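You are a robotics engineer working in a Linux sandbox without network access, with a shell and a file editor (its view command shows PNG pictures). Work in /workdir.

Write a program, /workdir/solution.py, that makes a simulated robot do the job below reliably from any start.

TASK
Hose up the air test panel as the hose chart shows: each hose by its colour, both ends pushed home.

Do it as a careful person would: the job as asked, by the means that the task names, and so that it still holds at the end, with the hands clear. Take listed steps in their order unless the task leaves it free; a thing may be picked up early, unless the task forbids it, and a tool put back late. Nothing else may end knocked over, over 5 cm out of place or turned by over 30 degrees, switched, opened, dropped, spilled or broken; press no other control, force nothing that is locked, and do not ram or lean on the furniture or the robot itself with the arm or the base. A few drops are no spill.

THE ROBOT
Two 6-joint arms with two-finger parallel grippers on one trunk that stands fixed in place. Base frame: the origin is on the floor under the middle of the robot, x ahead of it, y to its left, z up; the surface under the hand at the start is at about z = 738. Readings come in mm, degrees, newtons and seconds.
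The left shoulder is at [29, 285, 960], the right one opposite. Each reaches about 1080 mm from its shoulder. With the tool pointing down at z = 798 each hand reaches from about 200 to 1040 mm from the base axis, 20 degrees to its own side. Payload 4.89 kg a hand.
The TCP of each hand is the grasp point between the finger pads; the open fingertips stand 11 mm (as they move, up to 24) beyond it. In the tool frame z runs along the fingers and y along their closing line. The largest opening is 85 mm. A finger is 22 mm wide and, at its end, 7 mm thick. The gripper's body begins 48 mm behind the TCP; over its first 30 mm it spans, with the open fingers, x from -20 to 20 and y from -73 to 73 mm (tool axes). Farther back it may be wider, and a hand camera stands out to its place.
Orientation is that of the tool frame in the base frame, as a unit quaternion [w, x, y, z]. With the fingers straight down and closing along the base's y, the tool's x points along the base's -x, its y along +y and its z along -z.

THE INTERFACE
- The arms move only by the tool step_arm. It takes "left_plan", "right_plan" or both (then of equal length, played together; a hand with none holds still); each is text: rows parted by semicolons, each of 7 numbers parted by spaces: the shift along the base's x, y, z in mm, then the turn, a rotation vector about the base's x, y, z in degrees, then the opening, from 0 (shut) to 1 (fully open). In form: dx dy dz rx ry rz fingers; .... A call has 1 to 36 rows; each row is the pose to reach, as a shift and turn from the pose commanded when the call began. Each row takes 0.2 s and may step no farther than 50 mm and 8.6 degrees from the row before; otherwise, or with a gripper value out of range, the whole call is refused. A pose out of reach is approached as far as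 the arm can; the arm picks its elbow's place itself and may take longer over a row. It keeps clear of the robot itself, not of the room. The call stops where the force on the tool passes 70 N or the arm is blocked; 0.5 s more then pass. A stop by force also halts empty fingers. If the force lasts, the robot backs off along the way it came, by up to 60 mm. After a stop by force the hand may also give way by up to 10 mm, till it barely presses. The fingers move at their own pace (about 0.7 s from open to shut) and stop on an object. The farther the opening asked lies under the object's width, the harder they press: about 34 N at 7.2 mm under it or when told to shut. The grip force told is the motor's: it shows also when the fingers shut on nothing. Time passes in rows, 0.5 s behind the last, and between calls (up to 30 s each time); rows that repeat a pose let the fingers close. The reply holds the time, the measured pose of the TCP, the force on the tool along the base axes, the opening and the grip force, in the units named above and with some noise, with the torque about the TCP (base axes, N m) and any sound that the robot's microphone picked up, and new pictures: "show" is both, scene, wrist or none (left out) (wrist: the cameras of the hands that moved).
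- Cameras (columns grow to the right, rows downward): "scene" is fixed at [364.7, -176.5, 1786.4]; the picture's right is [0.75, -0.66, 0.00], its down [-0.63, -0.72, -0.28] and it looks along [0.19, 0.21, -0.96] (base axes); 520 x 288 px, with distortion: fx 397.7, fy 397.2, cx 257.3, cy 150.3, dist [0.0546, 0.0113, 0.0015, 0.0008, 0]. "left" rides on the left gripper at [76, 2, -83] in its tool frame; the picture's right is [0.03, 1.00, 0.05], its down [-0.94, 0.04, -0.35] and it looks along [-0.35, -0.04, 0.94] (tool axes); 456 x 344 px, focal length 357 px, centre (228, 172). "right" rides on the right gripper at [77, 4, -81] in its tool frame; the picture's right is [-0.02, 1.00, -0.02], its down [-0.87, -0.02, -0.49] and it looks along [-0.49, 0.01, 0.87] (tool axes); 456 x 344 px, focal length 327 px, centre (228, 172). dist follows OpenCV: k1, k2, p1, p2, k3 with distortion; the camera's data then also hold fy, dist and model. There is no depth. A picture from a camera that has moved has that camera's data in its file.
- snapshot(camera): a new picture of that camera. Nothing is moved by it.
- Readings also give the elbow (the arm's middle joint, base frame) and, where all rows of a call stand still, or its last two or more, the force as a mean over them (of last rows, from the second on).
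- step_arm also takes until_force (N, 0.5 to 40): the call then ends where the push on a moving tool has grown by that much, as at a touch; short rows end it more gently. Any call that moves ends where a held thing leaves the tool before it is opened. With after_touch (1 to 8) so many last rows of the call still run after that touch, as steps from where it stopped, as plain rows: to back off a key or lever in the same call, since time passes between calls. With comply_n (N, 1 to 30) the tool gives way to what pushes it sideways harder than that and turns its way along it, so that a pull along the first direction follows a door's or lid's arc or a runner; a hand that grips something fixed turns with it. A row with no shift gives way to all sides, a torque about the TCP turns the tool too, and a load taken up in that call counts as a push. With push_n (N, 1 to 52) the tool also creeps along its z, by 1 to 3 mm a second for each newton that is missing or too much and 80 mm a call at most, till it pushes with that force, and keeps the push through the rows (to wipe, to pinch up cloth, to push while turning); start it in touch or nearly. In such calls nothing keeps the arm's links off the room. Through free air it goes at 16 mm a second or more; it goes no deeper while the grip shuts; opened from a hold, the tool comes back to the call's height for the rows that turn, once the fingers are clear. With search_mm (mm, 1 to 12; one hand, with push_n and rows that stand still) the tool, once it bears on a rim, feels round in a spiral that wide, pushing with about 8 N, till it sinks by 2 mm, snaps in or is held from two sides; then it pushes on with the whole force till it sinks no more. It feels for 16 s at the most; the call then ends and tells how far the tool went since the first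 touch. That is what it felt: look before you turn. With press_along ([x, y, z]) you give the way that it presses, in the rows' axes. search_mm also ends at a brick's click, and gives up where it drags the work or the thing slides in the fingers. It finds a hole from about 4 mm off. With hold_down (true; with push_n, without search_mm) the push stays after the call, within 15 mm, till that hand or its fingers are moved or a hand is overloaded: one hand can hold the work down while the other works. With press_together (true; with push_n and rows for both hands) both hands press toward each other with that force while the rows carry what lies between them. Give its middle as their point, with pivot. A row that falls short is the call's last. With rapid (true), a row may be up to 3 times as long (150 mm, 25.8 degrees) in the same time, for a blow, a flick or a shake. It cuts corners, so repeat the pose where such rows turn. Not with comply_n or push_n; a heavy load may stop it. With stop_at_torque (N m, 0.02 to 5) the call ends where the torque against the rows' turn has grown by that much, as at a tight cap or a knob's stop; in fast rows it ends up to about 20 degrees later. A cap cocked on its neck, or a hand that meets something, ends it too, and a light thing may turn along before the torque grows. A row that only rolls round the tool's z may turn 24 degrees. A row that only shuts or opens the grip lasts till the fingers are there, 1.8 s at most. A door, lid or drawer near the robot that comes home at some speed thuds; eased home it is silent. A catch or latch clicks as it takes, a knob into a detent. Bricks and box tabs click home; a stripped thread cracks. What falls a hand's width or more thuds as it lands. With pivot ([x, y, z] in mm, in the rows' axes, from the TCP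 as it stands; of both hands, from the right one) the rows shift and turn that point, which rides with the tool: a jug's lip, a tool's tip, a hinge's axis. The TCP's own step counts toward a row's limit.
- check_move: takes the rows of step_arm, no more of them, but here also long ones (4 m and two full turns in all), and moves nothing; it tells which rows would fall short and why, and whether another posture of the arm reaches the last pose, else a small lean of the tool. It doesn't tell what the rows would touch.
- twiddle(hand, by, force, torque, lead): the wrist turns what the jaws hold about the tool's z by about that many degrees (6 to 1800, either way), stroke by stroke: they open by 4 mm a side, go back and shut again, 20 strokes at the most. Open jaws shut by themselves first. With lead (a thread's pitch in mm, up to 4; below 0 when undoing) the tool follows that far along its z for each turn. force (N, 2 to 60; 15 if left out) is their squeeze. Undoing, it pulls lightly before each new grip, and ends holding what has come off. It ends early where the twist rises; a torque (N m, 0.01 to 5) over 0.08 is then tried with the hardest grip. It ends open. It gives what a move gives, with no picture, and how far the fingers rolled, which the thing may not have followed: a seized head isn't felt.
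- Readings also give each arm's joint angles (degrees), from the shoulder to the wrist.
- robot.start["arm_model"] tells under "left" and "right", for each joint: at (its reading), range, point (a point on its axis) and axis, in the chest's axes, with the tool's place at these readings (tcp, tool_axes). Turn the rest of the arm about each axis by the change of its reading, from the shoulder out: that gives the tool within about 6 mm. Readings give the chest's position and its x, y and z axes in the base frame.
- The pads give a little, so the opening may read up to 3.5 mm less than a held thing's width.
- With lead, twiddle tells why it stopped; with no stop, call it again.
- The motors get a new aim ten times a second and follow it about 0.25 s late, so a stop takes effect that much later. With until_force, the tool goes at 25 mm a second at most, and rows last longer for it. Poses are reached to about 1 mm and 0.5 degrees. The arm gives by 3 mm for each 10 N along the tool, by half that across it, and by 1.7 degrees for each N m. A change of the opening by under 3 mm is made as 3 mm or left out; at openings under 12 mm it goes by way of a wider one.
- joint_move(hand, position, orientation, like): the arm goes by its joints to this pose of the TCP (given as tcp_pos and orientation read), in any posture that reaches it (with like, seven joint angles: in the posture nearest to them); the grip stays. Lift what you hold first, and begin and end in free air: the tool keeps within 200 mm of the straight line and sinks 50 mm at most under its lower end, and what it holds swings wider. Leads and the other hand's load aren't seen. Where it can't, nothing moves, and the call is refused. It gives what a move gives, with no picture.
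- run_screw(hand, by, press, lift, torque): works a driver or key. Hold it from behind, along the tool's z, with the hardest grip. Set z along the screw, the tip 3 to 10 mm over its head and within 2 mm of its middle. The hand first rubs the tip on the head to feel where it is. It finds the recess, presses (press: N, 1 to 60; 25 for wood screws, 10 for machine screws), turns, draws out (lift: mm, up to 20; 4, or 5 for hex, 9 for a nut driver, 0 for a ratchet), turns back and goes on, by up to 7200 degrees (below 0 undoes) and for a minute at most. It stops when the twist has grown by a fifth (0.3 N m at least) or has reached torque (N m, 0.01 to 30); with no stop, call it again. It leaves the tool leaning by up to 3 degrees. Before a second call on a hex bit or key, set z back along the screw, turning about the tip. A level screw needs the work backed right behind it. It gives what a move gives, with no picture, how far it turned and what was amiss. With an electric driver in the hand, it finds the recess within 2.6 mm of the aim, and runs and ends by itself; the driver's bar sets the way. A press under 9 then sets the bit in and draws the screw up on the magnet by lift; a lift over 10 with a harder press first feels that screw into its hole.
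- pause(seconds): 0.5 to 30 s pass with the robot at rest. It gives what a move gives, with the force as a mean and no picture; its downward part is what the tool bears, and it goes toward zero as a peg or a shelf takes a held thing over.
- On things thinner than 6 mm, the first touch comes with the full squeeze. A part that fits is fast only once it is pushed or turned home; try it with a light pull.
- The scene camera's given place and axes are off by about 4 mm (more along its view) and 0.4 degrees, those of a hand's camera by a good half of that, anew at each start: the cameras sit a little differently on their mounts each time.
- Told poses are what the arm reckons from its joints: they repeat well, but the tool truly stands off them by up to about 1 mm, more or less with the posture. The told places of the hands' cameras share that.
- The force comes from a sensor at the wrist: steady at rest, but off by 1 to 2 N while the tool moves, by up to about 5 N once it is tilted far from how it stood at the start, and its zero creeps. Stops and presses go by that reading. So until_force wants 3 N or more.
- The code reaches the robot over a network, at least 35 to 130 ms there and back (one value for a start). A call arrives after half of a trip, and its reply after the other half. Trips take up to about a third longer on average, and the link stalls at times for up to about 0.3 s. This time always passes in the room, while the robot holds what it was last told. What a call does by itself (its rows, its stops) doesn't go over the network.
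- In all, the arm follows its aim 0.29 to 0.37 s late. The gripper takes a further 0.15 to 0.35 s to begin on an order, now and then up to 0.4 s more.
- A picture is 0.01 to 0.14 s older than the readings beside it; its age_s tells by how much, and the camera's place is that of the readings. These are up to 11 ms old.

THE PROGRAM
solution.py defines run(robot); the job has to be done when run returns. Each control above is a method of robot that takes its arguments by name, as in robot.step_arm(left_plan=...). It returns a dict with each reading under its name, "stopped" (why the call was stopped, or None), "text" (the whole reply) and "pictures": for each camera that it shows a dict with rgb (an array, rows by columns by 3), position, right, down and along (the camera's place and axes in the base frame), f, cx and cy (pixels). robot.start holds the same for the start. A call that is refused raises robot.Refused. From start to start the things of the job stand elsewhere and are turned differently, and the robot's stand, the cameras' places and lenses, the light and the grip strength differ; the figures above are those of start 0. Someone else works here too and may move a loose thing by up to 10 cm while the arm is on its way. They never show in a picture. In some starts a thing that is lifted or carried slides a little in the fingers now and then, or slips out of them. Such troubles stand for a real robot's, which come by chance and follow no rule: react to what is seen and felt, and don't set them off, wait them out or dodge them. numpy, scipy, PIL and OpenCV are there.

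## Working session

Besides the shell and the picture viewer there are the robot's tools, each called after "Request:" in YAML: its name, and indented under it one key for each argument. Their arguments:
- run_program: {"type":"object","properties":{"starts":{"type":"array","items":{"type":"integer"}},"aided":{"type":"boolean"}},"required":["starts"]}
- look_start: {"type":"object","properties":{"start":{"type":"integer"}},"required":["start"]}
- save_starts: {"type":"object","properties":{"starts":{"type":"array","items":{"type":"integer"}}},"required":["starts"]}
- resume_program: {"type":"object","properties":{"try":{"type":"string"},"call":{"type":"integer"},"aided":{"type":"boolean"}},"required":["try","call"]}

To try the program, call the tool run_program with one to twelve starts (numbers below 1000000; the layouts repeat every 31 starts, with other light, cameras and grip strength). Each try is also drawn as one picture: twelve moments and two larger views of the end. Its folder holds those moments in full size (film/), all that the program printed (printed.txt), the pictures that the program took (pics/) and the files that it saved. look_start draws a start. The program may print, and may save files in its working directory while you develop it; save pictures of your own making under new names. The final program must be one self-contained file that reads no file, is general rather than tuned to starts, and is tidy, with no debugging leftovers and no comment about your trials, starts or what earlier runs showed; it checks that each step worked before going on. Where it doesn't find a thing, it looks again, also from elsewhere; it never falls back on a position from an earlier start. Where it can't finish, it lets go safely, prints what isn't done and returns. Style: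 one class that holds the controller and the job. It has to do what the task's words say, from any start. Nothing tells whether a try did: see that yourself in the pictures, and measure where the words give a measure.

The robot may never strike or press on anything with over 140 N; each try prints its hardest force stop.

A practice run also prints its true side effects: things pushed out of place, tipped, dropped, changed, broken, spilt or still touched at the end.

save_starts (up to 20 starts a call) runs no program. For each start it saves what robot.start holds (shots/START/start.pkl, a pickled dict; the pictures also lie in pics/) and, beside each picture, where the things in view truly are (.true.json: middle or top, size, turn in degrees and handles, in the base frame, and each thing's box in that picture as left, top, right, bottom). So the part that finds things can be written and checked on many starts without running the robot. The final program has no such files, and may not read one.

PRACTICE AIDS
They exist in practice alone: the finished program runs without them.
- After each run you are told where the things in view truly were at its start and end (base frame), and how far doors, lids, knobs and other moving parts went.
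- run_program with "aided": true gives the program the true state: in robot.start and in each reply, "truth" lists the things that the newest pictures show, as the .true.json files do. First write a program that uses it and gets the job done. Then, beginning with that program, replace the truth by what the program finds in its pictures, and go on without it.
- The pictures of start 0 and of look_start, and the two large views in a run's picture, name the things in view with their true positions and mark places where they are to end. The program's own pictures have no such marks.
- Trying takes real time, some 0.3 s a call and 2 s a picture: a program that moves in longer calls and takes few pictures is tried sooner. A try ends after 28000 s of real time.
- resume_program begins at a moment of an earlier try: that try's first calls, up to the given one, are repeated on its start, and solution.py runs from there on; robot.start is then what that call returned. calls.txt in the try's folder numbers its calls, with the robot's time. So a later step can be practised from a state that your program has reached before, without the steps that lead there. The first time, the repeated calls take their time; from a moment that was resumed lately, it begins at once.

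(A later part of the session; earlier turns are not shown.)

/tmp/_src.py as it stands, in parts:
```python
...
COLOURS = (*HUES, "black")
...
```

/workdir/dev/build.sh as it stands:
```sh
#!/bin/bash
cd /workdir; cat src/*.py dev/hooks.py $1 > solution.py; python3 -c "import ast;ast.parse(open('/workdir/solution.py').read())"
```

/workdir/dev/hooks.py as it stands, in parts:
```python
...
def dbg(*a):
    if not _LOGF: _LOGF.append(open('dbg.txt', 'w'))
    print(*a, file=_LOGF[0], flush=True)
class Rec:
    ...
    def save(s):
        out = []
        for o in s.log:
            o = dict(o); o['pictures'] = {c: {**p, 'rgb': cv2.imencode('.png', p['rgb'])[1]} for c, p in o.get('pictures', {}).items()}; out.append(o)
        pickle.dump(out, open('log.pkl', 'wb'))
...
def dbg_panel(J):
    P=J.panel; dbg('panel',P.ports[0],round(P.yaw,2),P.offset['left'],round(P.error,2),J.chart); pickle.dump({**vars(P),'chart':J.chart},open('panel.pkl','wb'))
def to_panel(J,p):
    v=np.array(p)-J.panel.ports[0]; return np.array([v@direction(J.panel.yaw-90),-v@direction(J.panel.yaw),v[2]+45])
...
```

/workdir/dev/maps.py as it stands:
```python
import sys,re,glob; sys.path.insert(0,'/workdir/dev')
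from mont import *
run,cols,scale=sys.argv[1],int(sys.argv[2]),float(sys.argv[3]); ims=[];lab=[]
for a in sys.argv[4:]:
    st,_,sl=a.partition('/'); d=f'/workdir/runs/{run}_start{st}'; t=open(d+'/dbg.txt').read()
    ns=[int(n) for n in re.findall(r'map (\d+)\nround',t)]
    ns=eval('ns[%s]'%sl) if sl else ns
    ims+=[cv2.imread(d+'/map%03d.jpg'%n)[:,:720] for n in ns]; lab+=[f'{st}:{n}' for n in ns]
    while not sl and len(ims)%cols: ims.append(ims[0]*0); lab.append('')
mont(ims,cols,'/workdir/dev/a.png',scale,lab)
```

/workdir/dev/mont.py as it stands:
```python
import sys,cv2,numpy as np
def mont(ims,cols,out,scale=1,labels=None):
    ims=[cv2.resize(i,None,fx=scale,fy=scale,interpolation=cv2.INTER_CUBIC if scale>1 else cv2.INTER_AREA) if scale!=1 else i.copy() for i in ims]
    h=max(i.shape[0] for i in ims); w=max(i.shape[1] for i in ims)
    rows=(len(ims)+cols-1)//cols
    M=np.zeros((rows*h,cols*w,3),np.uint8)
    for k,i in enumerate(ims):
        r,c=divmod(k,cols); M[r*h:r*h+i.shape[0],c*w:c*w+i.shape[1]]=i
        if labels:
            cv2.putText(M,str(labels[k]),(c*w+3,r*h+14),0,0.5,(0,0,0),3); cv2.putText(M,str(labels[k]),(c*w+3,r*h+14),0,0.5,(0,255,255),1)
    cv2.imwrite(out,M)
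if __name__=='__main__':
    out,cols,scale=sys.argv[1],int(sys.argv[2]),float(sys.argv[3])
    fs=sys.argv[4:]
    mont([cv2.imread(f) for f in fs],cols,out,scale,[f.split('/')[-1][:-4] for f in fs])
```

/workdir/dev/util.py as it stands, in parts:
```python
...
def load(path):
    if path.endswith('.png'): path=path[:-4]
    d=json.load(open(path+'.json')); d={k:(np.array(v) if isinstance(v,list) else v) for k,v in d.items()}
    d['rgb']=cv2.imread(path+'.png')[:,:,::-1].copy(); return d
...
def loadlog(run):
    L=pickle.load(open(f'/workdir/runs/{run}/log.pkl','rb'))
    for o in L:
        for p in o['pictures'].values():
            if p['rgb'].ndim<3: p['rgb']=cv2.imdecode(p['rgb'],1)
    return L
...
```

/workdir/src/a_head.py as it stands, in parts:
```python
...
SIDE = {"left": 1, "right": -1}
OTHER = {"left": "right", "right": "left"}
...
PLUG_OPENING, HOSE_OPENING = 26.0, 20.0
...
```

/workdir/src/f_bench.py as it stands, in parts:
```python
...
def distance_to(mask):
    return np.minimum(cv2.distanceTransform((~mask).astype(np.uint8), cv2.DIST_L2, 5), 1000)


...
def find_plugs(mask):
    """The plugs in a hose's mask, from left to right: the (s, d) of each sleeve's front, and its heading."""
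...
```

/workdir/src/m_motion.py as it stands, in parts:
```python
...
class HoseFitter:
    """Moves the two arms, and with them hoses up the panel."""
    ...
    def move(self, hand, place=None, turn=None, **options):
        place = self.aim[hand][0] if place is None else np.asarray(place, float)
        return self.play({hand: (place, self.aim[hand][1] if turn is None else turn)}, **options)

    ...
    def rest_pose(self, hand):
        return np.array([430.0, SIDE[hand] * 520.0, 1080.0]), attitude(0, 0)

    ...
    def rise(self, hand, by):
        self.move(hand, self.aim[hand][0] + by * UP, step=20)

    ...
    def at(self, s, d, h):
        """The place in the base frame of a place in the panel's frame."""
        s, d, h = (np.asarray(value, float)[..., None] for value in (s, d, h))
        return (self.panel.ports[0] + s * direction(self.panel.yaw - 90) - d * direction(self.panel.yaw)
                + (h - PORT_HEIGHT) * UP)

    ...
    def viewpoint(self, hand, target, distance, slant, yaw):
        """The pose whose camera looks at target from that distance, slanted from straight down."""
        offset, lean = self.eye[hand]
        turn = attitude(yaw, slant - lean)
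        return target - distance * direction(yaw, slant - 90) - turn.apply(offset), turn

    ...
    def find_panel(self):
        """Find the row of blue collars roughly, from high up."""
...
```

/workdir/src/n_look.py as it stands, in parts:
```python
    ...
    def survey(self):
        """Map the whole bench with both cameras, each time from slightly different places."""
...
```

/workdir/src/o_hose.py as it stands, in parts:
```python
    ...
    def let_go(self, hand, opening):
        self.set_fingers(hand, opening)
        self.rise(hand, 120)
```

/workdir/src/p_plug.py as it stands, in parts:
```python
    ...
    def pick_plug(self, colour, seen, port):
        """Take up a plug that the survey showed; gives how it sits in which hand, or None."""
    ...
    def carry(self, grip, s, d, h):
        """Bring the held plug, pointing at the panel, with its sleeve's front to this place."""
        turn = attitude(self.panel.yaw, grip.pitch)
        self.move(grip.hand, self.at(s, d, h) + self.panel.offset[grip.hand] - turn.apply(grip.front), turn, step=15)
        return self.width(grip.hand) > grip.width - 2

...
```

Request:
run_program:
  starts: [0,1,2,4,6,7,9,11]

```text
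start 0: the program ran to its end; ended at 256 s after 108 calls; force stops 0; side effects: none; picture: runs/011_start0/film.png
truly, at the start (base frame, mm): green air hose middle [573.0, 293.0, 743.0]; green hose plug middle [678.0, 315.0, 746.0], turned -111.0 degrees; green hose plug middle [647.0, 208.0, 746.0], turned -115.0 degrees; blue air hose middle [566.0, 141.0, 743.0]; blue hose plug middle [662.0, 175.0, 746.0], turned -88.0 degrees; blue hose plug middle [664.0, 115.0, 746.0], turned -88.0 degrees; black air hose middle [515.0, -68.0, 746.0]; black hose plug middle [590.0, 5.0, 746.0], turned -63.0 degrees; black hose plug middle [616.0, -61.0, 747.0], turned -68.0 degrees; yellow air hose middle [557.0, -82.0, 746.0]; yellow hose plug middle [627.0, -141.0, 747.0], turned -146.0 degrees; yellow hose plug middle [604.0, -173.0, 746.0], turned -146.0 degrees; red air hose middle [436.0, -177.0, 743.0]; red hose plug middle [534.0, -153.0, 746.0], turned -94.0 degrees; red hose plug middle [531.0, -213.0, 746.0], turned -93.0 degrees; black regulator bonnet middle [513.0, -420.0, 778.0], turned -145.0 degrees
truly, at the end (base frame, mm): green air hose middle [336.0, -110.0, 746.0]; green hose plug middle [431.0, -74.0, 757.0], turned -102.0 degrees; green hose plug middle [431.0, -157.0, 746.0], turned -91.0 degrees; blue air hose middle [364.0, 285.0, 743.0]; blue hose plug middle [465.0, 335.0, 746.0], turned -83.0 degrees; blue hose plug middle [451.0, 214.0, 746.0], turned -109.0 degrees; black air hose middle [328.0, -243.0, 743.0]; black hose plug middle [420.0, -175.0, 746.0], turned -73.0 degrees; black hose plug middle [424.0, -304.0, 746.0], turned -103.0 degrees; yellow air hose middle [356.0, 149.0, 745.0]; yellow hose plug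 middle [449.0, 196.0, 747.0], turned -85.0 degrees; yellow hose plug middle [446.0, 76.0, 746.0], turned -120.0 degrees; red air hose middle [326.0, -11.0, 743.0]; red hose plug middle [407.0, -57.0, 746.0], turned -141.0 degrees; red hose plug middle [393.0, -87.0, 746.0], turned -122.0 degrees; black regulator bonnet middle [513.0, -420.0, 778.0], turned -145.0 degrees

start 1: the program ran to its end; ended at 282 s after 125 calls; force stops 0; side effects: none; picture: runs/011_start1/film.png
truly, at the start (base frame, mm): green air hose middle [664.0, 209.0, 740.0]; green hose plug middle [682.0, 308.0, 740.0], turned -27.0 degrees; green hose plug middle [729.0, 287.0, 740.0], turned -23.0 degrees; blue air hose middle [689.0, 147.0, 736.0]; blue hose plug middle [786.0, 124.0, 740.0], turned -123.0 degrees; blue hose plug middle [759.0, 66.0, 740.0], turned -124.0 degrees; black air hose middle [661.0, -11.0, 736.0]; black hose plug middle [757.0, 24.0, 740.0], turned -87.0 degrees; black hose plug middle [760.0, -36.0, 740.0], turned -87.0 degrees; yellow air hose middle [569.0, -40.0, 739.0]; yellow hose plug middle [670.0, -20.0, 741.0], turned -95.0 degrees; yellow hose plug middle [663.0, -83.0, 740.0], turned -98.0 degrees; red air hose middle [639.0, -316.0, 736.0]; red hose plug middle [670.0, -225.0, 740.0], turned -36.0 degrees; red hose plug middle [698.0, -234.0, 740.0], turned -21.0 degrees
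truly, at the end (base frame, mm): green air hose middle [452.0, -130.0, 737.0]; green hose plug middle [538.0, -54.0, 740.0], turned -69.0 degrees; green hose plug middle [555.0, -188.0, 740.0], turned -102.0 degrees; blue air hose middle [420.0, 249.0, 743.0]; blue hose plug middle [517.0, 307.0, 740.0], turned -78.0 degrees; blue hose plug middle [516.0, 189.0, 748.0], turned -102.0 degrees; black air hose middle [527.0, -130.0, 742.0]; black hose plug middle [632.0, -58.0, 740.0], turned -74.0 degrees; black hose plug middle [599.0, -235.0, 742.0], turned -124.0 degrees; yellow air hose middle [413.0, 87.0, 736.0]; yellow hose plug middle [481.0, 188.0, 740.0], turned -53.0 degrees; yellow hose plug middle [522.0, 29.0, 740.0], turned -100.0 degrees; red air hose middle [466.0, -286.0, 737.0]; red hose plug middle [550.0, -219.0, 740.0], turned -69.0 degrees; red hose plug middle [572.0, -305.0, 740.0], turned -83.0 degrees; black regulator bonnet middle [661.0, -483.0, 769.0], turned -117.0 degrees

start 2: the program ran to its end; ended at 303 s after 127 calls; force stops 0; side effects: none; picture: runs/011_start2/film.png
truly, at the start (base frame, mm): green air hose middle [664.0, 187.0, 749.0]; green hose plug middle [743.0, 249.0, 752.0], turned -69.0 degrees; green hose plug middle [764.0, 193.0, 752.0], turned -69.0 degrees; blue air hose middle [662.0, 165.0, 755.0]; blue hose plug middle [770.0, 146.0, 752.0], turned -94.0 degrees; blue hose plug middle [718.0, 93.0, 752.0], turned -127.0 degrees; black air hose middle [734.0, 10.0, 752.0]; black hose plug middle [834.0, 7.0, 753.0], turned -110.0 degrees; black hose plug middle [813.0, -50.0, 752.0], turned -109.0 degrees; yellow air hose middle [645.0, -45.0, 749.0]; yellow hose plug middle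 [741.0, -16.0, 752.0], turned -91.0 degrees; yellow hose plug middle [740.0, -76.0, 752.0], turned -91.0 degrees; red air hose middle [753.0, -186.0, 749.0]; red hose plug middle [851.0, -211.0, 752.0], turned -122.0 degrees; red hose plug middle [819.0, -262.0, 752.0], turned -122.0 degrees
truly, at the end (base frame, mm): green air hose middle [495.0, 91.0, 749.0]; green hose plug middle [509.0, 212.0, 752.0], turned -24.0 degrees; green hose plug middle [609.0, 100.0, 752.0], turned -64.0 degrees; yellow air hose middle [471.0, -38.0, 749.0]; black regulator bonnet middle [720.0, -453.0, 783.0], turned -44.0 degrees; brass spring seat middle [824.0, -442.0, 764.0], turned -80.0 degrees; split brown diaphragm middle [947.0, -465.0, 753.0], turned -86.0 degrees

start 4: the program ran to its end; ended at 299 s after 125 calls; force stops 0; side effects: none; picture: runs/011_start4/film.png
truly, at the start (base frame, mm): green air hose middle [502.0, 250.0, 734.0]; green hose plug middle [589.0, 309.0, 737.0], turned -74.0 degrees; green hose plug middle [602.0, 230.0, 737.0], turned -78.0 degrees; blue air hose middle [599.0, 118.0, 734.0]; blue hose plug middle [627.0, 219.0, 737.0], turned -32.0 degrees; blue hose plug middle [689.0, 168.0, 737.0], turned -41.0 degrees; black air hose middle [581.0, -32.0, 734.0]; black hose plug middle [671.0, 13.0, 737.0], turned -81.0 degrees; black hose plug middle [680.0, -46.0, 737.0], turned -81.0 degrees; yellow air hose middle [592.0, -159.0, 738.0]; yellow hose plug middle [668.0, -94.0, 737.0], turned -79.0 degrees; yellow hose plug middle [699.0, -178.0, 737.0], turned -85.0 degrees; red air hose middle [579.0, -216.0, 737.0]; red hose plug middle [684.0, -206.0, 738.0], turned -103.0 degrees; red hose plug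 middle [656.0, -289.0, 737.0], turned -115.0 degrees; hose chart middle [925.0, 35.0, 874.0], turned -85.0 degrees
truly, at the end (base frame, mm): green air hose middle [357.0, -181.0, 735.0]; green hose plug middle [442.0, -84.0, 738.0], turned -59.0 degrees; green hose plug middle [441.0, -278.0, 738.0], turned -121.0 degrees; blue air hose middle [344.0, 267.0, 734.0]; blue hose plug middle [440.0, 331.0, 738.0], turned -76.0 degrees; blue hose plug middle [434.0, 198.0, 738.0], turned -106.0 degrees; black air hose middle [379.0, -269.0, 742.0]; black hose plug middle [450.0, -184.0, 738.0], turned -57.0 degrees; black hose plug middle [483.0, -279.0, 741.0], turned -74.0 degrees; yellow air hose middle [338.0, 134.0, 744.0]; yellow hose plug middle [406.0, 226.0, 738.0], turned -69.0 degrees; yellow hose plug middle [447.0, 73.0, 748.0], turned -103.0 degrees; red air hose middle [340.0, -18.0, 737.0]; red hose plug middle [422.0, 82.0, 738.0], turned -58.0 degrees; red hose plug middle [425.0, -117.0, 744.0], turned -122.0 degrees; black regulator bonnet middle [628.0, -388.0, 769.0], turned -63.0 degrees

start 6: the program ran to its end; ended at 265 s after 110 calls; force stops 0; side effects: none; picture: runs/011_start6/film.png
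truly, at the start (base frame, mm): green air hose middle [547.0, 347.0, 755.0]; green hose plug middle [650.0, 357.0, 756.0], turned -103.0 degrees; green hose plug middle [629.0, 283.0, 756.0], turned -110.0 degrees; blue air hose middle [595.0, 267.0, 753.0]; blue hose plug middle [708.0, 254.0, 756.0], turned -117.0 degrees; blue hose plug middle [596.0, 152.0, 756.0], turned 165.0 degrees; black air hose middle [628.0, -12.0, 752.0]; black hose plug middle [649.0, 90.0, 755.0], turned -30.0 degrees; black hose plug middle [727.0, 33.0, 755.0], turned -56.0 degrees; yellow air hose middle [653.0, -66.0, 763.0]; yellow hose plug middle [747.0, -52.0, 756.0], turned -96.0 degrees; yellow hose plug middle [743.0, -73.0, 755.0], turned -76.0 degrees; red air hose middle [547.0, -91.0, 752.0]; red hose plug middle [641.0, -81.0, 755.0], turned -100.0 degrees; red hose plug middle [644.0, -102.0, 755.0], turned -82.0 degrees; black regulator bonnet middle [646.0, -319.0, 786.0], turned -62.0 degrees
truly, at the end (base frame, mm): green air hose middle [401.0, -60.0, 767.0]; green hose plug middle [489.0, 10.0, 757.0], turned -73.0 degrees; green hose plug middle [499.0, -117.0, 757.0], turned -101.0 degrees; blue air hose middle [381.0, 340.0, 752.0]; blue hose plug middle [471.0, 419.0, 756.0], turned -70.0 degrees; blue hose plug middle [451.0, 238.0, 758.0], turned -162.0 degrees; black air hose middle [394.0, -187.0, 752.0]; black hose plug middle [452.0, -81.0, 756.0], turned -48.0 degrees; black hose plug middle [504.0, -240.0, 756.0], turned -106.0 degrees; yellow air hose middle [361.0, 218.0, 759.0]; yellow hose plug middle [467.0, 273.0, 761.0], turned -82.0 degrees; yellow hose plug middle [429.0, 118.0, 757.0], turned -130.0 degrees; red air hose middle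 [378.0, 85.0, 760.0]; red hose plug middle [485.0, 129.0, 757.0], turned -91.0 degrees; red hose plug middle [446.0, -12.0, 756.0], turned -125.0 degrees; black regulator bonnet middle [646.0, -319.0, 786.0], turned -62.0 degrees

start 7: the program ran to its end; ended at 262 s after 108 calls; force stops 0; side effects: none; picture: runs/011_start7/film.png
truly, at the start (base frame, mm): green air hose middle [560.0, 215.0, 749.0]; green hose plug middle [610.0, 304.0, 752.0], turned -51.0 degrees; green hose plug middle [653.0, 252.0, 752.0], turned -44.0 degrees; blue air hose middle [496.0, 94.0, 749.0]; blue hose plug middle [591.0, 125.0, 752.0], turned -89.0 degrees; blue hose plug middle [591.0, 65.0, 752.0], turned -89.0 degrees; black air hose middle [613.0, -10.0, 749.0]; black hose plug middle [693.0, 50.0, 752.0], turned -71.0 degrees; black hose plug middle [713.0, -7.0, 752.0], turned -71.0 degrees; yellow air hose middle [611.0, -191.0, 749.0]; yellow hose plug middle [631.0, -90.0, 752.0], turned -28.0 degrees; yellow hose plug middle [701.0, -137.0, 752.0], turned -42.0 degrees; red air hose middle [585.0, -249.0, 752.0]; red hose plug middle [686.0, -197.0, 753.0], turned -82.0 degrees; red hose plug middle [667.0, -329.0, 752.0], turned -116.0 degrees; black regulator bonnet middle [724.0, -460.0, 785.0], turned -83.0 degrees
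truly, at the end (base frame, mm): green air hose middle [385.0, -135.0, 762.0]; green hose plug middle [479.0, -78.0, 754.0], turned -86.0 degrees; green hose plug middle [477.0, -201.0, 753.0], turned -101.0 degrees; blue air hose middle [329.0, 267.0, 749.0]; blue hose plug middle [414.0, 339.0, 752.0], turned -68.0 degrees; blue hose plug middle [428.0, 222.0, 752.0], turned -93.0 degrees; black air hose middle [400.0, -266.0, 749.0]; black hose plug middle [464.0, -169.0, 752.0], turned -55.0 degrees; black hose plug middle [509.0, -306.0, 752.0], turned -91.0 degrees; yellow air hose middle [353.0, 128.0, 753.0]; yellow hose plug middle [439.0, 207.0, 752.0], turned -68.0 degrees; yellow hose plug middle [446.0, 54.0, 754.0], turned -109.0 degrees; red air hose middle [328.0, 13.0, 749.0]; red hose plug middle [434.0, 74.0, 752.0], turned -78.0 degrees; red hose plug middle [392.0, -90.0, 752.0], turned -129.0 degrees; brass spring seat middle [773.0, -395.0, 765.0], turned -55.0 degrees

start 9: the program ran to its end; ended at 243 s after 95 calls; force stops 0; side effects: none; picture: runs/011_start9/film.png
truly, at the start (base frame, mm): green air hose middle [626.0, 262.0, 738.0]; green hose plug middle [735.0, 242.0, 741.0], turned -91.0 degrees; green hose plug middle [649.0, 163.0, 741.0], turned -147.0 degrees; blue air hose middle [693.0, 50.0, 738.0]; blue hose plug middle [717.0, 146.0, 741.0], turned -31.0 degrees; blue hose plug middle [750.0, 128.0, 741.0], turned -14.0 degrees; black air hose middle [725.0, 30.0, 748.0]; black hose plug middle [800.0, 111.0, 742.0], turned -55.0 degrees; black hose plug middle [828.0, -5.0, 742.0], turned -91.0 degrees; yellow air hose middle [694.0, -210.0, 741.0]; yellow hose plug middle [718.0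, -117.0, 741.0], turned -33.0 degrees; yellow hose plug middle [753.0, -130.0, 741.0], turned -21.0 degrees; red air hose middle [705.0, -234.0, 751.0]; red hose plug middle [788.0, -226.0, 742.0], turned 115.0 degrees; red hose plug middle [801.0, -249.0, 742.0], turned 66.0 degrees; black regulator bonnet middle [724.0, -429.0, 771.0], turned -50.0 degrees
truly, at the end (base frame, mm): green air hose middle [454.0, -138.0, 738.0]; green hose plug middle [549.0, -56.0, 741.0], turned -40.0 degrees; green hose plug middle [511.0, -246.0, 741.0], turned -136.0 degrees; blue air hose middle [448.0, 256.0, 738.0]; blue hose plug middle [534.0, 335.0, 741.0], turned -66.0 degrees; blue hose plug middle [547.0, 199.0, 741.0], turned -94.0 degrees; black air hose middle [480.0, -291.0, 758.0]; black hose plug middle [581.0, -261.0, 742.0], turned -89.0 degrees; yellow air hose middle [454.0, 14.0, 741.0]; yellow hose plug middle [446.0, 129.0, 741.0], turned -14.0 degrees; yellow hose plug middle [554.0, 62.0, 742.0], turned -43.0 degrees; red air hose middle [461.0, -20.0, 744.0]; red hose plug middle [544.0, -83.0, 752.0], turned 78.0 degrees; red hose plug middle [566.0, 26.0, 742.0], turned 91.0 degrees; black regulator bonnet middle [724.0, -429.0, 771.0], turned -50.0 degrees; brass spring seat middle [824.0, -436.0, 752.0], turned -82.0 degrees

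start 11: the program ran to its end; ended at 221 s after 91 calls; force stops 0; side effects: none; picture: runs/011_start11/film.png
truly, at the start (base frame, mm): green air hose middle [882.0, 313.0, 739.0]; green hose plug middle [878.0, 215.0, 741.0], turned 162.0 degrees; green hose plug middle [842.0, 227.0, 741.0], turned 173.0 degrees; blue air hose middle [762.0, 159.0, 739.0]; blue hose plug middle [859.0, 135.0, 741.0], turned -122.0 degrees; blue hose plug middle [828.0, 84.0, 741.0], turned -121.0 degrees; black air hose middle [666.0, 12.0, 739.0]; black hose plug middle [760.0, 52.0, 741.0], turned -84.0 degrees; black hose plug middle [763.0, -20.0, 741.0], turned -91.0 degrees; yellow air hose middle [697.0, -33.0, 741.0]; yellow hose plug middle [797.0, -13.0, 741.0], turned -110.0 degrees; yellow hose plug middle [782.0, -89.0, 741.0], turned -95.0 degrees; red air hose middle [656.0, -238.0, 739.0]; red hose plug middle [739.0, -289.0, 741.0], turned -140.0 degrees; red hose plug middle [701.0, -328.0, 741.0], turned -137.0 degrees; black regulator bonnet middle [613.0, -379.0, 773.0], turned -108.0 degrees
truly, at the end (base frame, mm): green air hose middle [442.0, 0.0, 739.0]; green hose plug middle [553.0, -1.0, 743.0], turned -107.0 degrees; green hose plug middle [488.0, -98.0, 742.0], turned -136.0 degrees; blue air hose middle [560.0, 329.0, 739.0]; blue hose plug middle [667.0, 374.0, 742.0], turned -88.0 degrees; blue hose plug middle [630.0, 237.0, 741.0], turned -122.0 degrees; black air hose middle [576.0, 41.0, 739.0]; black hose plug middle [623.0, 126.0, 742.0], turned -44.0 degrees; black hose plug middle [641.0, 108.0, 742.0], turned -27.0 degrees; yellow air hose middle [535.0, 212.0, 741.0]; yellow hose plug middle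 [632.0, 256.0, 742.0], turned -100.0 degrees; yellow hose plug middle [625.0, 150.0, 742.0], turned -94.0 degrees; red air hose middle [460.0, -134.0, 746.0]; red hose plug middle [565.0, -89.0, 743.0], turned -89.0 degrees; red hose plug middle [532.0, -224.0, 742.0], turned -121.0 degrees; black regulator bonnet middle [613.0, -379.0, 773.0], turned -108.0 degrees
```

```bash
cd /workdir; grep DRAG runs/011_*/dbg.txt; python3 dev/maps.py 011 7 0.38 0 1 2 4 6 7 9 11
```

```text
runs/011_start0/dbg.txt:DRAG 30
runs/011_start1/dbg.txt:DRAG 30
runs/011_start11/dbg.txt:DRAG 30
runs/011_start2/dbg.txt:DRAG 30
runs/011_start4/dbg.txt:DRAG 70
runs/011_start6/dbg.txt:DRAG 30
runs/011_start7/dbg.txt:DRAG 70
runs/011_start9/dbg.txt:DRAG 70
```

View /workdir/dev/a.png

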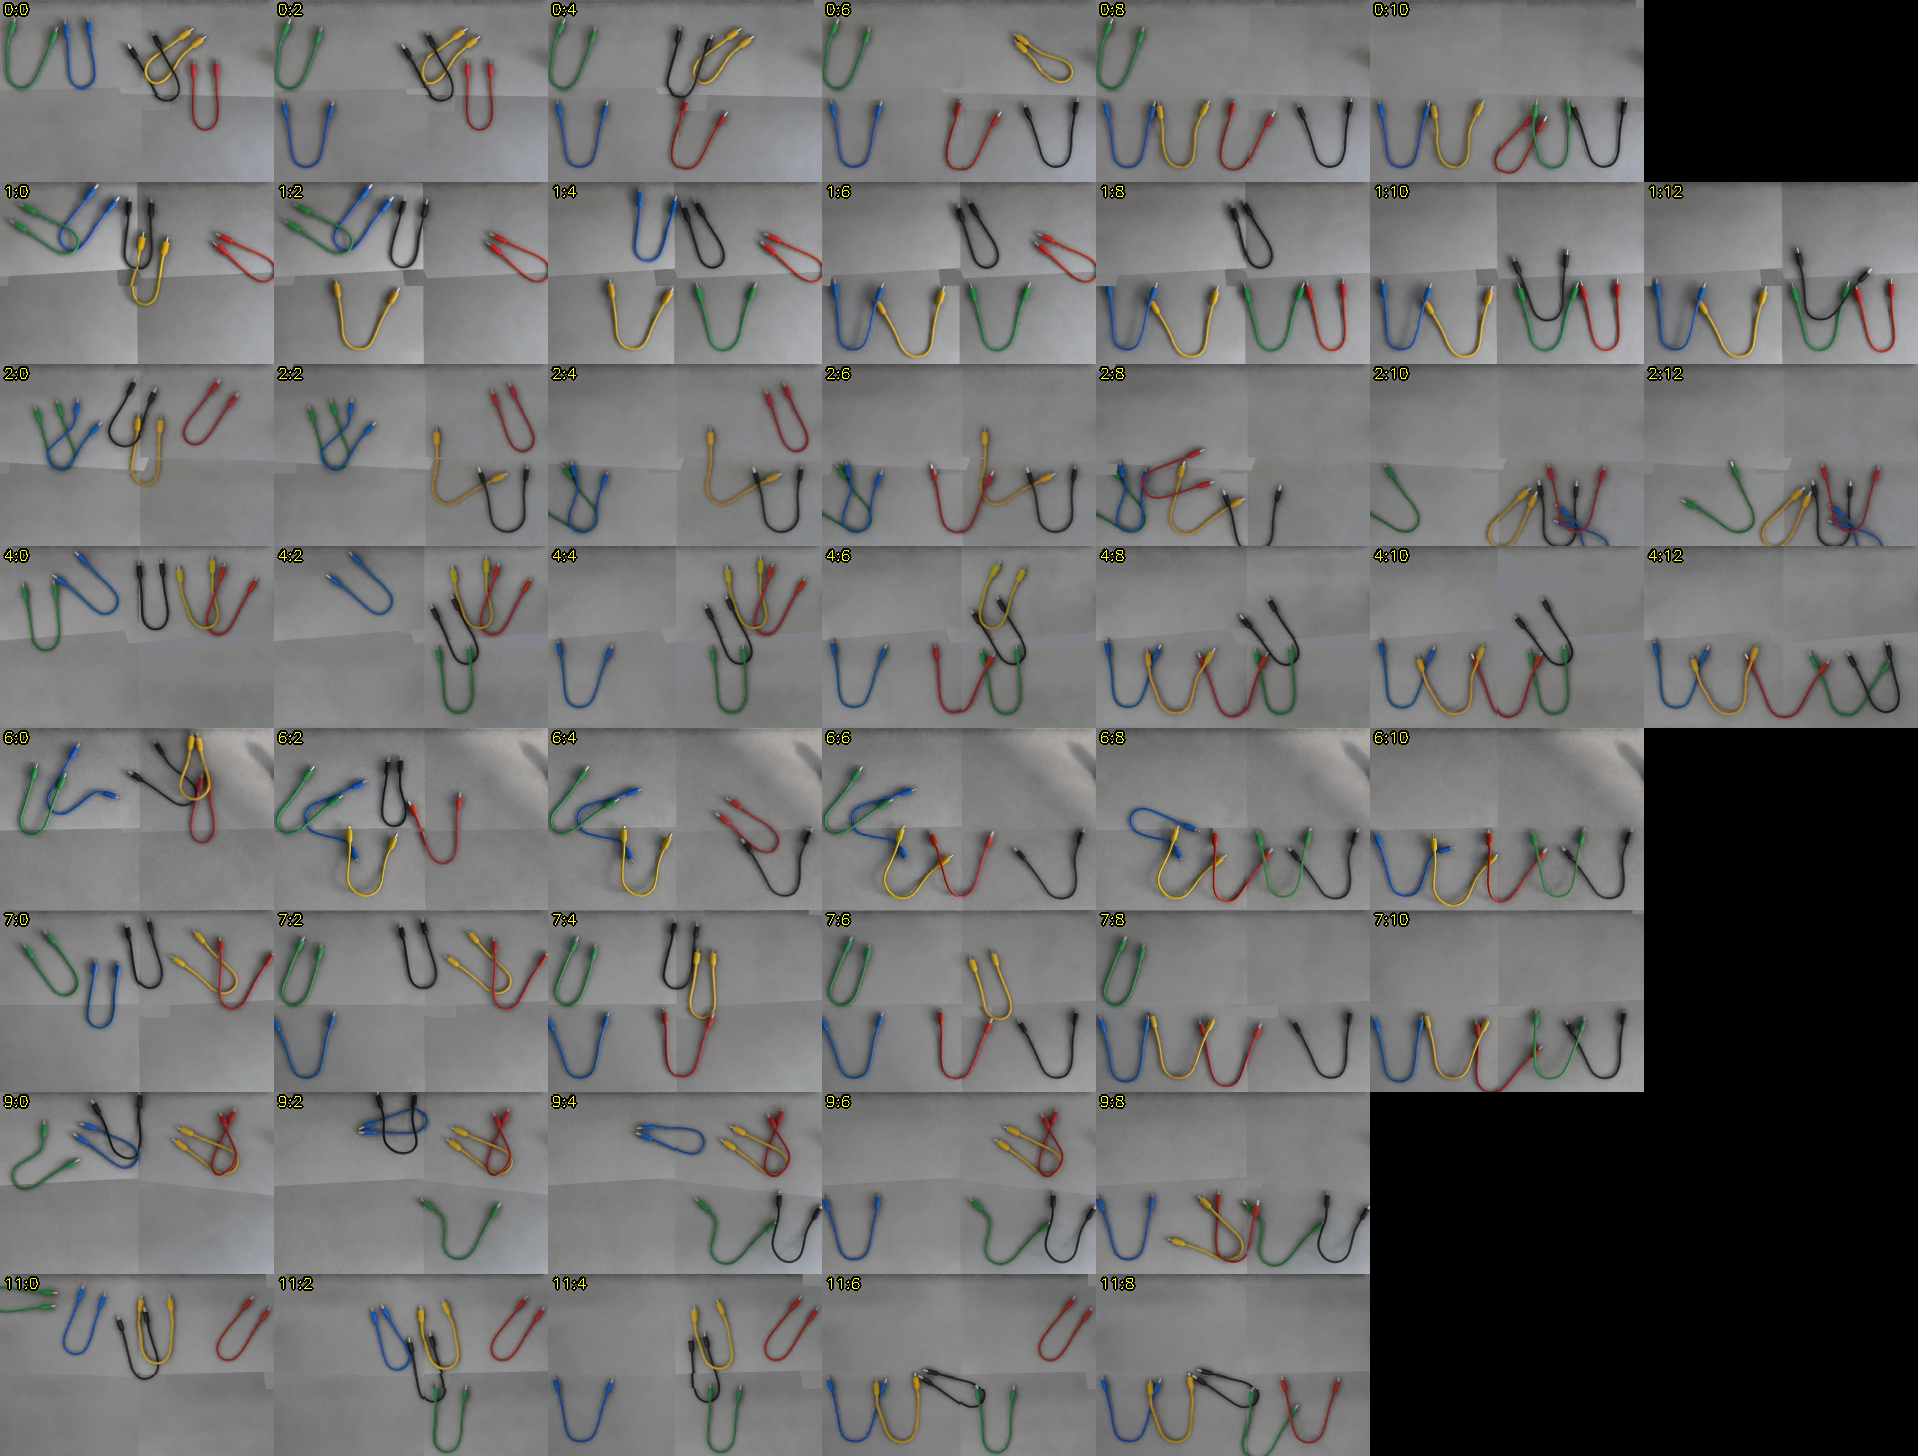

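```bash
cd /workdir && cat > dev/run_exp1.py <<'E'
def run(robot):
    r=Rec(robot); J=HoseFitter(r)
    P=pickle.load(open('/workdir/runs/011_start7/panel.pkl','rb')) if False else None
    try:
        J.find_panel(); J.chart=('blue', 'yellow', 'blue', 'red', 'yellow', 'green', 'red', 'black', 'green', 'black'); dbg_panel(J)
        b=J.survey(); dbg('round','call',len(r.log))
        alone=[c for c in COLOURS if not ((distance_to(b.masks[c])<12)&b.clutter&~b.masks[c]).any() and len(find_plugs(b.masks[c]))==2]
        dbg(alone); c=alone[0]
        def T(tag):
            o=r.snapshot(camera='scene'); o2=r.snapshot(camera=OTHER[g.hand])
            tr={tuple(t['centre']):t for t in o.get('truth',[])+o2.get('truth',[]) if t['name']==c+' hose plug'}
            dbg(tag,[(to_panel(J,t['centre']).round().astype(int).tolist(), round((t['yaw']+90-J.panel.yaw+180)%360-180), t['tilt']-90) for t in tr.values()])
        for path in ([(330,330,200),(330,330,150),(290,320,110),(240,300,60),(220,280,30),(220,280,8.5)],
                     [(330,360,200),(330,360,150),(310,330,110),(290,300,60),(280,280,30),(280,280,8.5)],
                     [(330,280,200),(330,280,150),(310,280,110),(290,280,60),(280,280,30),(280,280,8.5)]):
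            seen=find_plugs(b.masks[c])[0]
            g=J.pick_plug(c,seen,4)
            o=OTHER[g.hand]
            J.move(o,*J.viewpoint(o,J.at(320,340,80),430,60,J.panel.yaw+SIDE[g.hand]*75))
            J.rise(g.hand,100); T('100'); J.rise(g.hand,60); T('160'); J.rise(g.hand,90); T('250')
            J.carry(g,*path[0][:2],250); T('there')
            for p in path: J.carry(g,*p); T(str(p))
            J.let_go(g.hand,PLUG_OPENING); T('free'); J.move(o,*J.rest_pose(o))
            b=J.survey(); dbg('round','call',len(r.log))
    except Exception: dbg(traceback.format_exc()); print('EXC')
    r.save()
E
dev/build.sh dev/run_exp1.py
```

```text
(no output)
```

Request:
run_program:
  starts: [4,7]
  aided: true

```text
start 4: the program ran to its end; ended at 218 s after 157 calls; force stops 0; side effects: none; picture: runs/012_start4/film.png
truly, at the start (base frame, mm): green air hose middle [502.0, 250.0, 734.0]; green hose plug middle [589.0, 309.0, 737.0], turned -74.0 degrees; green hose plug middle [602.0, 230.0, 737.0], turned -78.0 degrees; blue air hose middle [599.0, 118.0, 734.0]; blue hose plug middle [627.0, 219.0, 737.0], turned -32.0 degrees; blue hose plug middle [689.0, 168.0, 737.0], turned -41.0 degrees; black air hose middle [581.0, -32.0, 734.0]; black hose plug middle [671.0, 13.0, 737.0], turned -81.0 degrees; black hose plug middle [680.0, -46.0, 737.0], turned -81.0 degrees; yellow air hose middle [592.0, -159.0, 738.0]; yellow hose plug middle [668.0, -94.0, 737.0], turned -79.0 degrees; yellow hose plug middle [699.0, -178.0, 737.0], turned -85.0 degrees; red air hose middle [579.0, -216.0, 737.0]; red hose plug middle [684.0, -206.0, 738.0], turned -103.0 degrees; red hose plug middle [656.0, -289.0, 737.0], turned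 -115.0 degrees; hose chart middle [925.0, 35.0, 874.0], turned -85.0 degrees
truly, at the end (base frame, mm): green air hose middle [502.0, 250.0, 734.0]; green hose plug middle [589.0, 309.0, 737.0], turned -74.0 degrees; green hose plug middle [602.0, 230.0, 737.0], turned -78.0 degrees; blue air hose middle [599.0, 118.0, 734.0]; blue hose plug middle [627.0, 219.0, 737.0], turned -32.0 degrees; blue hose plug middle [689.0, 168.0, 737.0], turned -41.0 degrees; black air hose middle [336.0, -22.0, 734.0]; black hose plug middle [443.0, 9.0, 737.0], turned -91.0 degrees; black hose plug middle [412.0, -101.0, 738.0], turned -117.0 degrees; yellow air hose middle [592.0, -159.0, 738.0]; yellow hose plug middle [668.0, -94.0, 737.0], turned -79.0 degrees; yellow hose plug middle [699.0, -178.0, 737.0], turned -85.0 degrees; red air hose middle [579.0, -216.0, 737.0]; red hose plug middle [684.0, -206.0, 738.0], turned -103.0 degrees; red hose plug middle [656.0, -289.0, 737.0], turned -115.0 degrees; black regulator bonnet middle [628.0, -388.0, 769.0], turned -63.0 degrees

start 7: the program ran to its end; ended at 217 s after 157 calls; force stops 0; side effects: none; picture: runs/012_start7/film.png
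truly, at the start (base frame, mm): green air hose middle [560.0, 215.0, 749.0]; green hose plug middle [610.0, 304.0, 752.0], turned -51.0 degrees; green hose plug middle [653.0, 252.0, 752.0], turned -44.0 degrees; blue air hose middle [496.0, 94.0, 749.0]; blue hose plug middle [591.0, 125.0, 752.0], turned -89.0 degrees; blue hose plug middle [591.0, 65.0, 752.0], turned -89.0 degrees; black air hose middle [613.0, -10.0, 749.0]; black hose plug middle [693.0, 50.0, 752.0], turned -71.0 degrees; black hose plug middle [713.0, -7.0, 752.0], turned -71.0 degrees; yellow air hose middle [611.0, -191.0, 749.0]; yellow hose plug middle [631.0, -90.0, 752.0], turned -28.0 degrees; yellow hose plug middle [701.0, -137.0, 752.0], turned -42.0 degrees; red air hose middle [585.0, -249.0, 752.0]; red hose plug middle [686.0, -197.0, 753.0], turned -82.0 degrees; red hose plug middle [667.0, -329.0, 752.0], turned -116.0 degrees; black regulator bonnet middle [724.0, -460.0, 785.0], turned -83.0 degrees
truly, at the end (base frame, mm): green air hose middle [367.0, -41.0, 749.0]; green hose plug middle [464.0, 5.0, 752.0], turned -86.0 degrees; green hose plug middle [459.0, -94.0, 752.0], turned -96.0 degrees; blue air hose middle [491.0, 93.0, 749.0]; blue hose plug middle [583.0, 128.0, 752.0], turned -87.0 degrees; blue hose plug middle [589.0, 74.0, 752.0], turned -84.0 degrees; black air hose middle [613.0, -10.0, 749.0]; black hose plug middle [693.0, 50.0, 752.0], turned -71.0 degrees; black hose plug middle [713.0, -7.0, 752.0], turned -71.0 degrees; yellow air hose middle [611.0, -191.0, 749.0]; yellow hose plug middle [631.0, -90.0, 752.0], turned -28.0 degrees; yellow hose plug middle [701.0, -137.0, 752.0], turned -42.0 degrees; red air hose middle [585.0, -249.0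, 752.0]; red hose plug middle [686.0, -197.0, 753.0], turned -82.0 degrees; red hose plug middle [667.0, -329.0, 752.0], turned -116.0 degrees; brass spring seat middle [773.0, -395.0, 765.0], turned -55.0 degrees
```

```bash
cd /workdir; grep -v "^  \|panel\| map" runs/012_start4/dbg.txt runs/012_start7/dbg.txt -h | cut -c1-150; python3 - <<'E'
import sys; sys.path.insert(0,'dev')
from util import *
from mont import mont
ims=[]
for st in (4,7):
    L=loadlog(f'012_start{st}')
    a=[p['rgb'][::-1,::-1,::-1] for o in L if o.get('call',[0])[0]=='snapshot' for h,p in o['pictures'].items() if h!='scene']
    ims+=a[3:11]+[cv2.resize(cv2.imread(f'runs/012_start{st}/map%03d.jpg'%k)[:,:720],(456,304)) for k in range(4)]
mont(ims,6,'dev/a.png',0.7)
E
```

```text
round call 20
['black']
100 [([296, 62, 107], 4, 0), ([359, 64, 11], -9, -23)]
160 [([296, 62, 167], 4, 0), ([356, 100, 18], -31, -47)]
250 [([296, 62, 257], 4, 0), ([356, 132, 78], -50, -61), ([356, 132, 79], -49, -61)]
there [([331, 338, 250], 0, 3), ([382, 385, 86], -39, -52), ([383, 387, 84], -41, -53)]
(330, 330, 200) [([331, 338, 200], 0, 3), ([390, 396, 32], -46, -55), ([331, 338, 201], 0, 3), ([389, 397, 30], -47, -55)]
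(330, 330, 150) [([331, 338, 150], 0, 3), ([389, 400, 19], -33, -50)]
(290, 320, 110) [([291, 328, 110], 0, 3), ([389, 386, 13], -43, -29)]
(240, 300, 60) [([241, 308, 60], 0, 3), ([384, 382, 8], -55, -6)]
(220, 280, 30) [([221, 288, 30], 0, 3), ([381, 380, 7], -61, 0)]
(220, 280, 8.5) [([221, 288, 8], 0, 3), ([380, 379, 7], -61, 0)]
free [([223, 289, 6], -1, 0), ([380, 379, 7], -61, 0)]
round call 66
100 [([222, 289, 107], -2, 0), ([355, 366, 11], -60, -23)]
160 [([222, 289, 167], -2, 0), ([315, 360, 18], -56, -49), ([313, 359, 18], -55, -49)]
250 [([222, 289, 257], -2, 0), ([277, 366, 78], -57, -63), ([277, 365, 80], -56, -62)]
there [([331, 369, 251], -1, 2), ([370, 424, 80], -42, -56), ([373, 426, 79], -43, -57)]
(330, 360, 200) [([331, 368, 200], -1, 2), ([388, 429, 32], -47, -56), ([388, 430, 30], -48, -57)]
(330, 360, 150) [([331, 368, 151], -1, 2), ([389, 432, 19], -35, -52)]
(310, 330, 110) [([311, 338, 111], -1, 2), ([404, 399, 14], -42, -31), ([405, 397, 14], -41, -30)]
(290, 300, 60) [([290, 308, 61], -1, 2), ([411, 378, 8], -49, -9)]
(280, 280, 30) [([280, 289, 30], -1, 2), ([410, 375, 7], -54, 0)]
(280, 280, 8.5) [([280, 289, 9], -1, 2), ([409, 374, 7], -54, 0)]
free [([282, 290, 6], -9, 0), ([409, 374, 7], -54, 0)]
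round call 112
100 [([281, 289, 107], -10, 0), ([399, 369, 11], -62, -23)]
160 [([281, 289, 166], -10, 0), ([358, 364, 18], -60, -48), ([357, 364, 18], -59, -49)]
250 [([281, 289, 257], -10, 0), ([324, 373, 78], -66, -62), ([324, 372, 79], -65, -62)]
there [([331, 289, 250], -1, 0), ([372, 358, 76], -48, -61), ([374, 358, 76], -49, -61)]
(330, 280, 200) [([331, 289, 201], -1, 0), ([387, 351, 35], -46, -57), ([387, 351, 34], -47, -58)]
(330, 280, 150) [([331, 289, 151], -1, 0), ([388, 352, 19], -35, -53)]
(310, 280, 110) [([310, 288, 111], 0, 0), ([392, 337, 14], -33, -33)]
(290, 280, 60) [([291, 288, 61], 0, 0), ([393, 330, 8], -32, -12)]
(280, 280, 30) [([281, 290, 30], 0, 0), ([392, 331, 7], -32, 0)]
(280, 280, 8.5) [([281, 289, 9], 0, 0), ([390, 330, 7], -32, 0)]
free [([283, 290, 6], -6, 0), ([390, 330, 7], -32, 0)]
round call 158
round call 20
['green', 'blue', 'black']
100 [([4, 107, 107], 32, 0), ([62, 81, 12], 25, -23)]
160 [([4, 107, 167], 32, 0), ([73, 113, 18], 6, -47), ([74, 114, 18], 6, -47)]
250 [([5, 106, 257], 32, 0), ([84, 133, 87], -7, -56), ([83, 132, 88], -7, -56)]
there [([330, 338, 250], 0, 1), ([368, 380, 97], -19, -47), ([369, 380, 96], -20, -48)]
(330, 330, 200) [([330, 338, 200], 0, 1), ([384, 384, 46], -26, -49), ([384, 384, 45], -27, -49)]
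(330, 330, 150) [([330, 338, 150], 0, 1), ([386, 381, 17], -19, -44)]
(290, 320, 110) [([290, 328, 110], 0, 1), ([381, 360, 13], -24, -27)]
(240, 300, 60) [([240, 309, 60], 0, 1), ([363, 344, 8], -29, -6)]
(220, 280, 30) [([219, 288, 30], 0, 1), ([351, 333, 7], -32, 0), ([350, 332, 7], -31, 0)]
(220, 280, 8.5) [([219, 288, 12], 0, 1), ([348, 331, 7], -30, 0)]
free [([220, 288, 13], -3, 2), ([347, 330, 7], -31, 0)]
round call 66
100 [([220, 288, 113], -4, 2), ([315, 322, 12], -30, -24), ([314, 322, 12], -29, -24)]
160 [([220, 288, 174], -4, 2), ([283, 339, 18], -36, -49), ([282, 340, 18], -36, -49)]
250 [([220, 288, 263], -4, 2), ([262, 352, 95], -38, -55), ([262, 357, 93], -40, -57)]
there [([330, 369, 250], 0, 2), ([368, 413, 93], -23, -49), ([369, 414, 93], -23, -49)]
(330, 360, 200) [([330, 369, 200], 0, 2), ([384, 415, 44], -28, -50), ([384, 416, 43], -29, -50)]
(330, 360, 150) [([330, 369, 150], 0, 2), ([387, 410, 17], -19, -44)]
(310, 330, 110) [([310, 339, 110], 0, 2), ([391, 366, 13], -18, -26)]
(290, 300, 60) [([289, 309, 60], 0, 2), ([391, 332, 8], -18, -6)]
(280, 280, 30) [([280, 288, 30], 0, 2), ([389, 320, 7], -21, 0)]
(280, 280, 8.5) [([280, 288, 13], 0, 2), ([388, 319, 7], -21, 0)]
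free [([285, 290, 7], -7, 0), ([388, 319, 7], -21, 0)]
round call 112
100 [([286, 290, 107], -7, 0), ([372, 321, 12], -27, -23)]
160 [([286, 290, 167], -7, 0), ([343, 342, 18], -36, -48)]
250 [([286, 290, 257], -7, 0), ([332, 360, 88], -46, -57), ([332, 360, 89], -46, -57)]
there [([330, 288, 249], 0, 1), ([373, 343, 87], -29, -53), ([331, 289, 249], 0, 1), ([374, 343, 87], -29, -53)]
(330, 280, 200) [([330, 287, 200], 0, 1), ([386, 335, 45], -28, -51), ([330, 287, 199], 0, 1), ([386, 335, 44], -28, -51)]
(330, 280, 150) [([330, 287, 149], 0, 1), ([388, 330, 18], -18, -44)]
(310, 280, 110) [([310, 288, 109], 0, 1), ([387, 313, 13], -16, -27), ([310, 288, 110], 0, 1)]
(290, 280, 60) [([291, 289, 60], 0, 1), ([384, 305, 8], -13, -7)]
(280, 280, 30) [([280, 287, 30], 0, 1), ([382, 305, 7], -13, 0)]
(280, 280, 8.5) [([280, 287, 8], 0, 1), ([381, 305, 7], -13, 0)]
free [([283, 288, 7], -3, 0), ([381, 305, 7], -13, 0)]
round call 158
```

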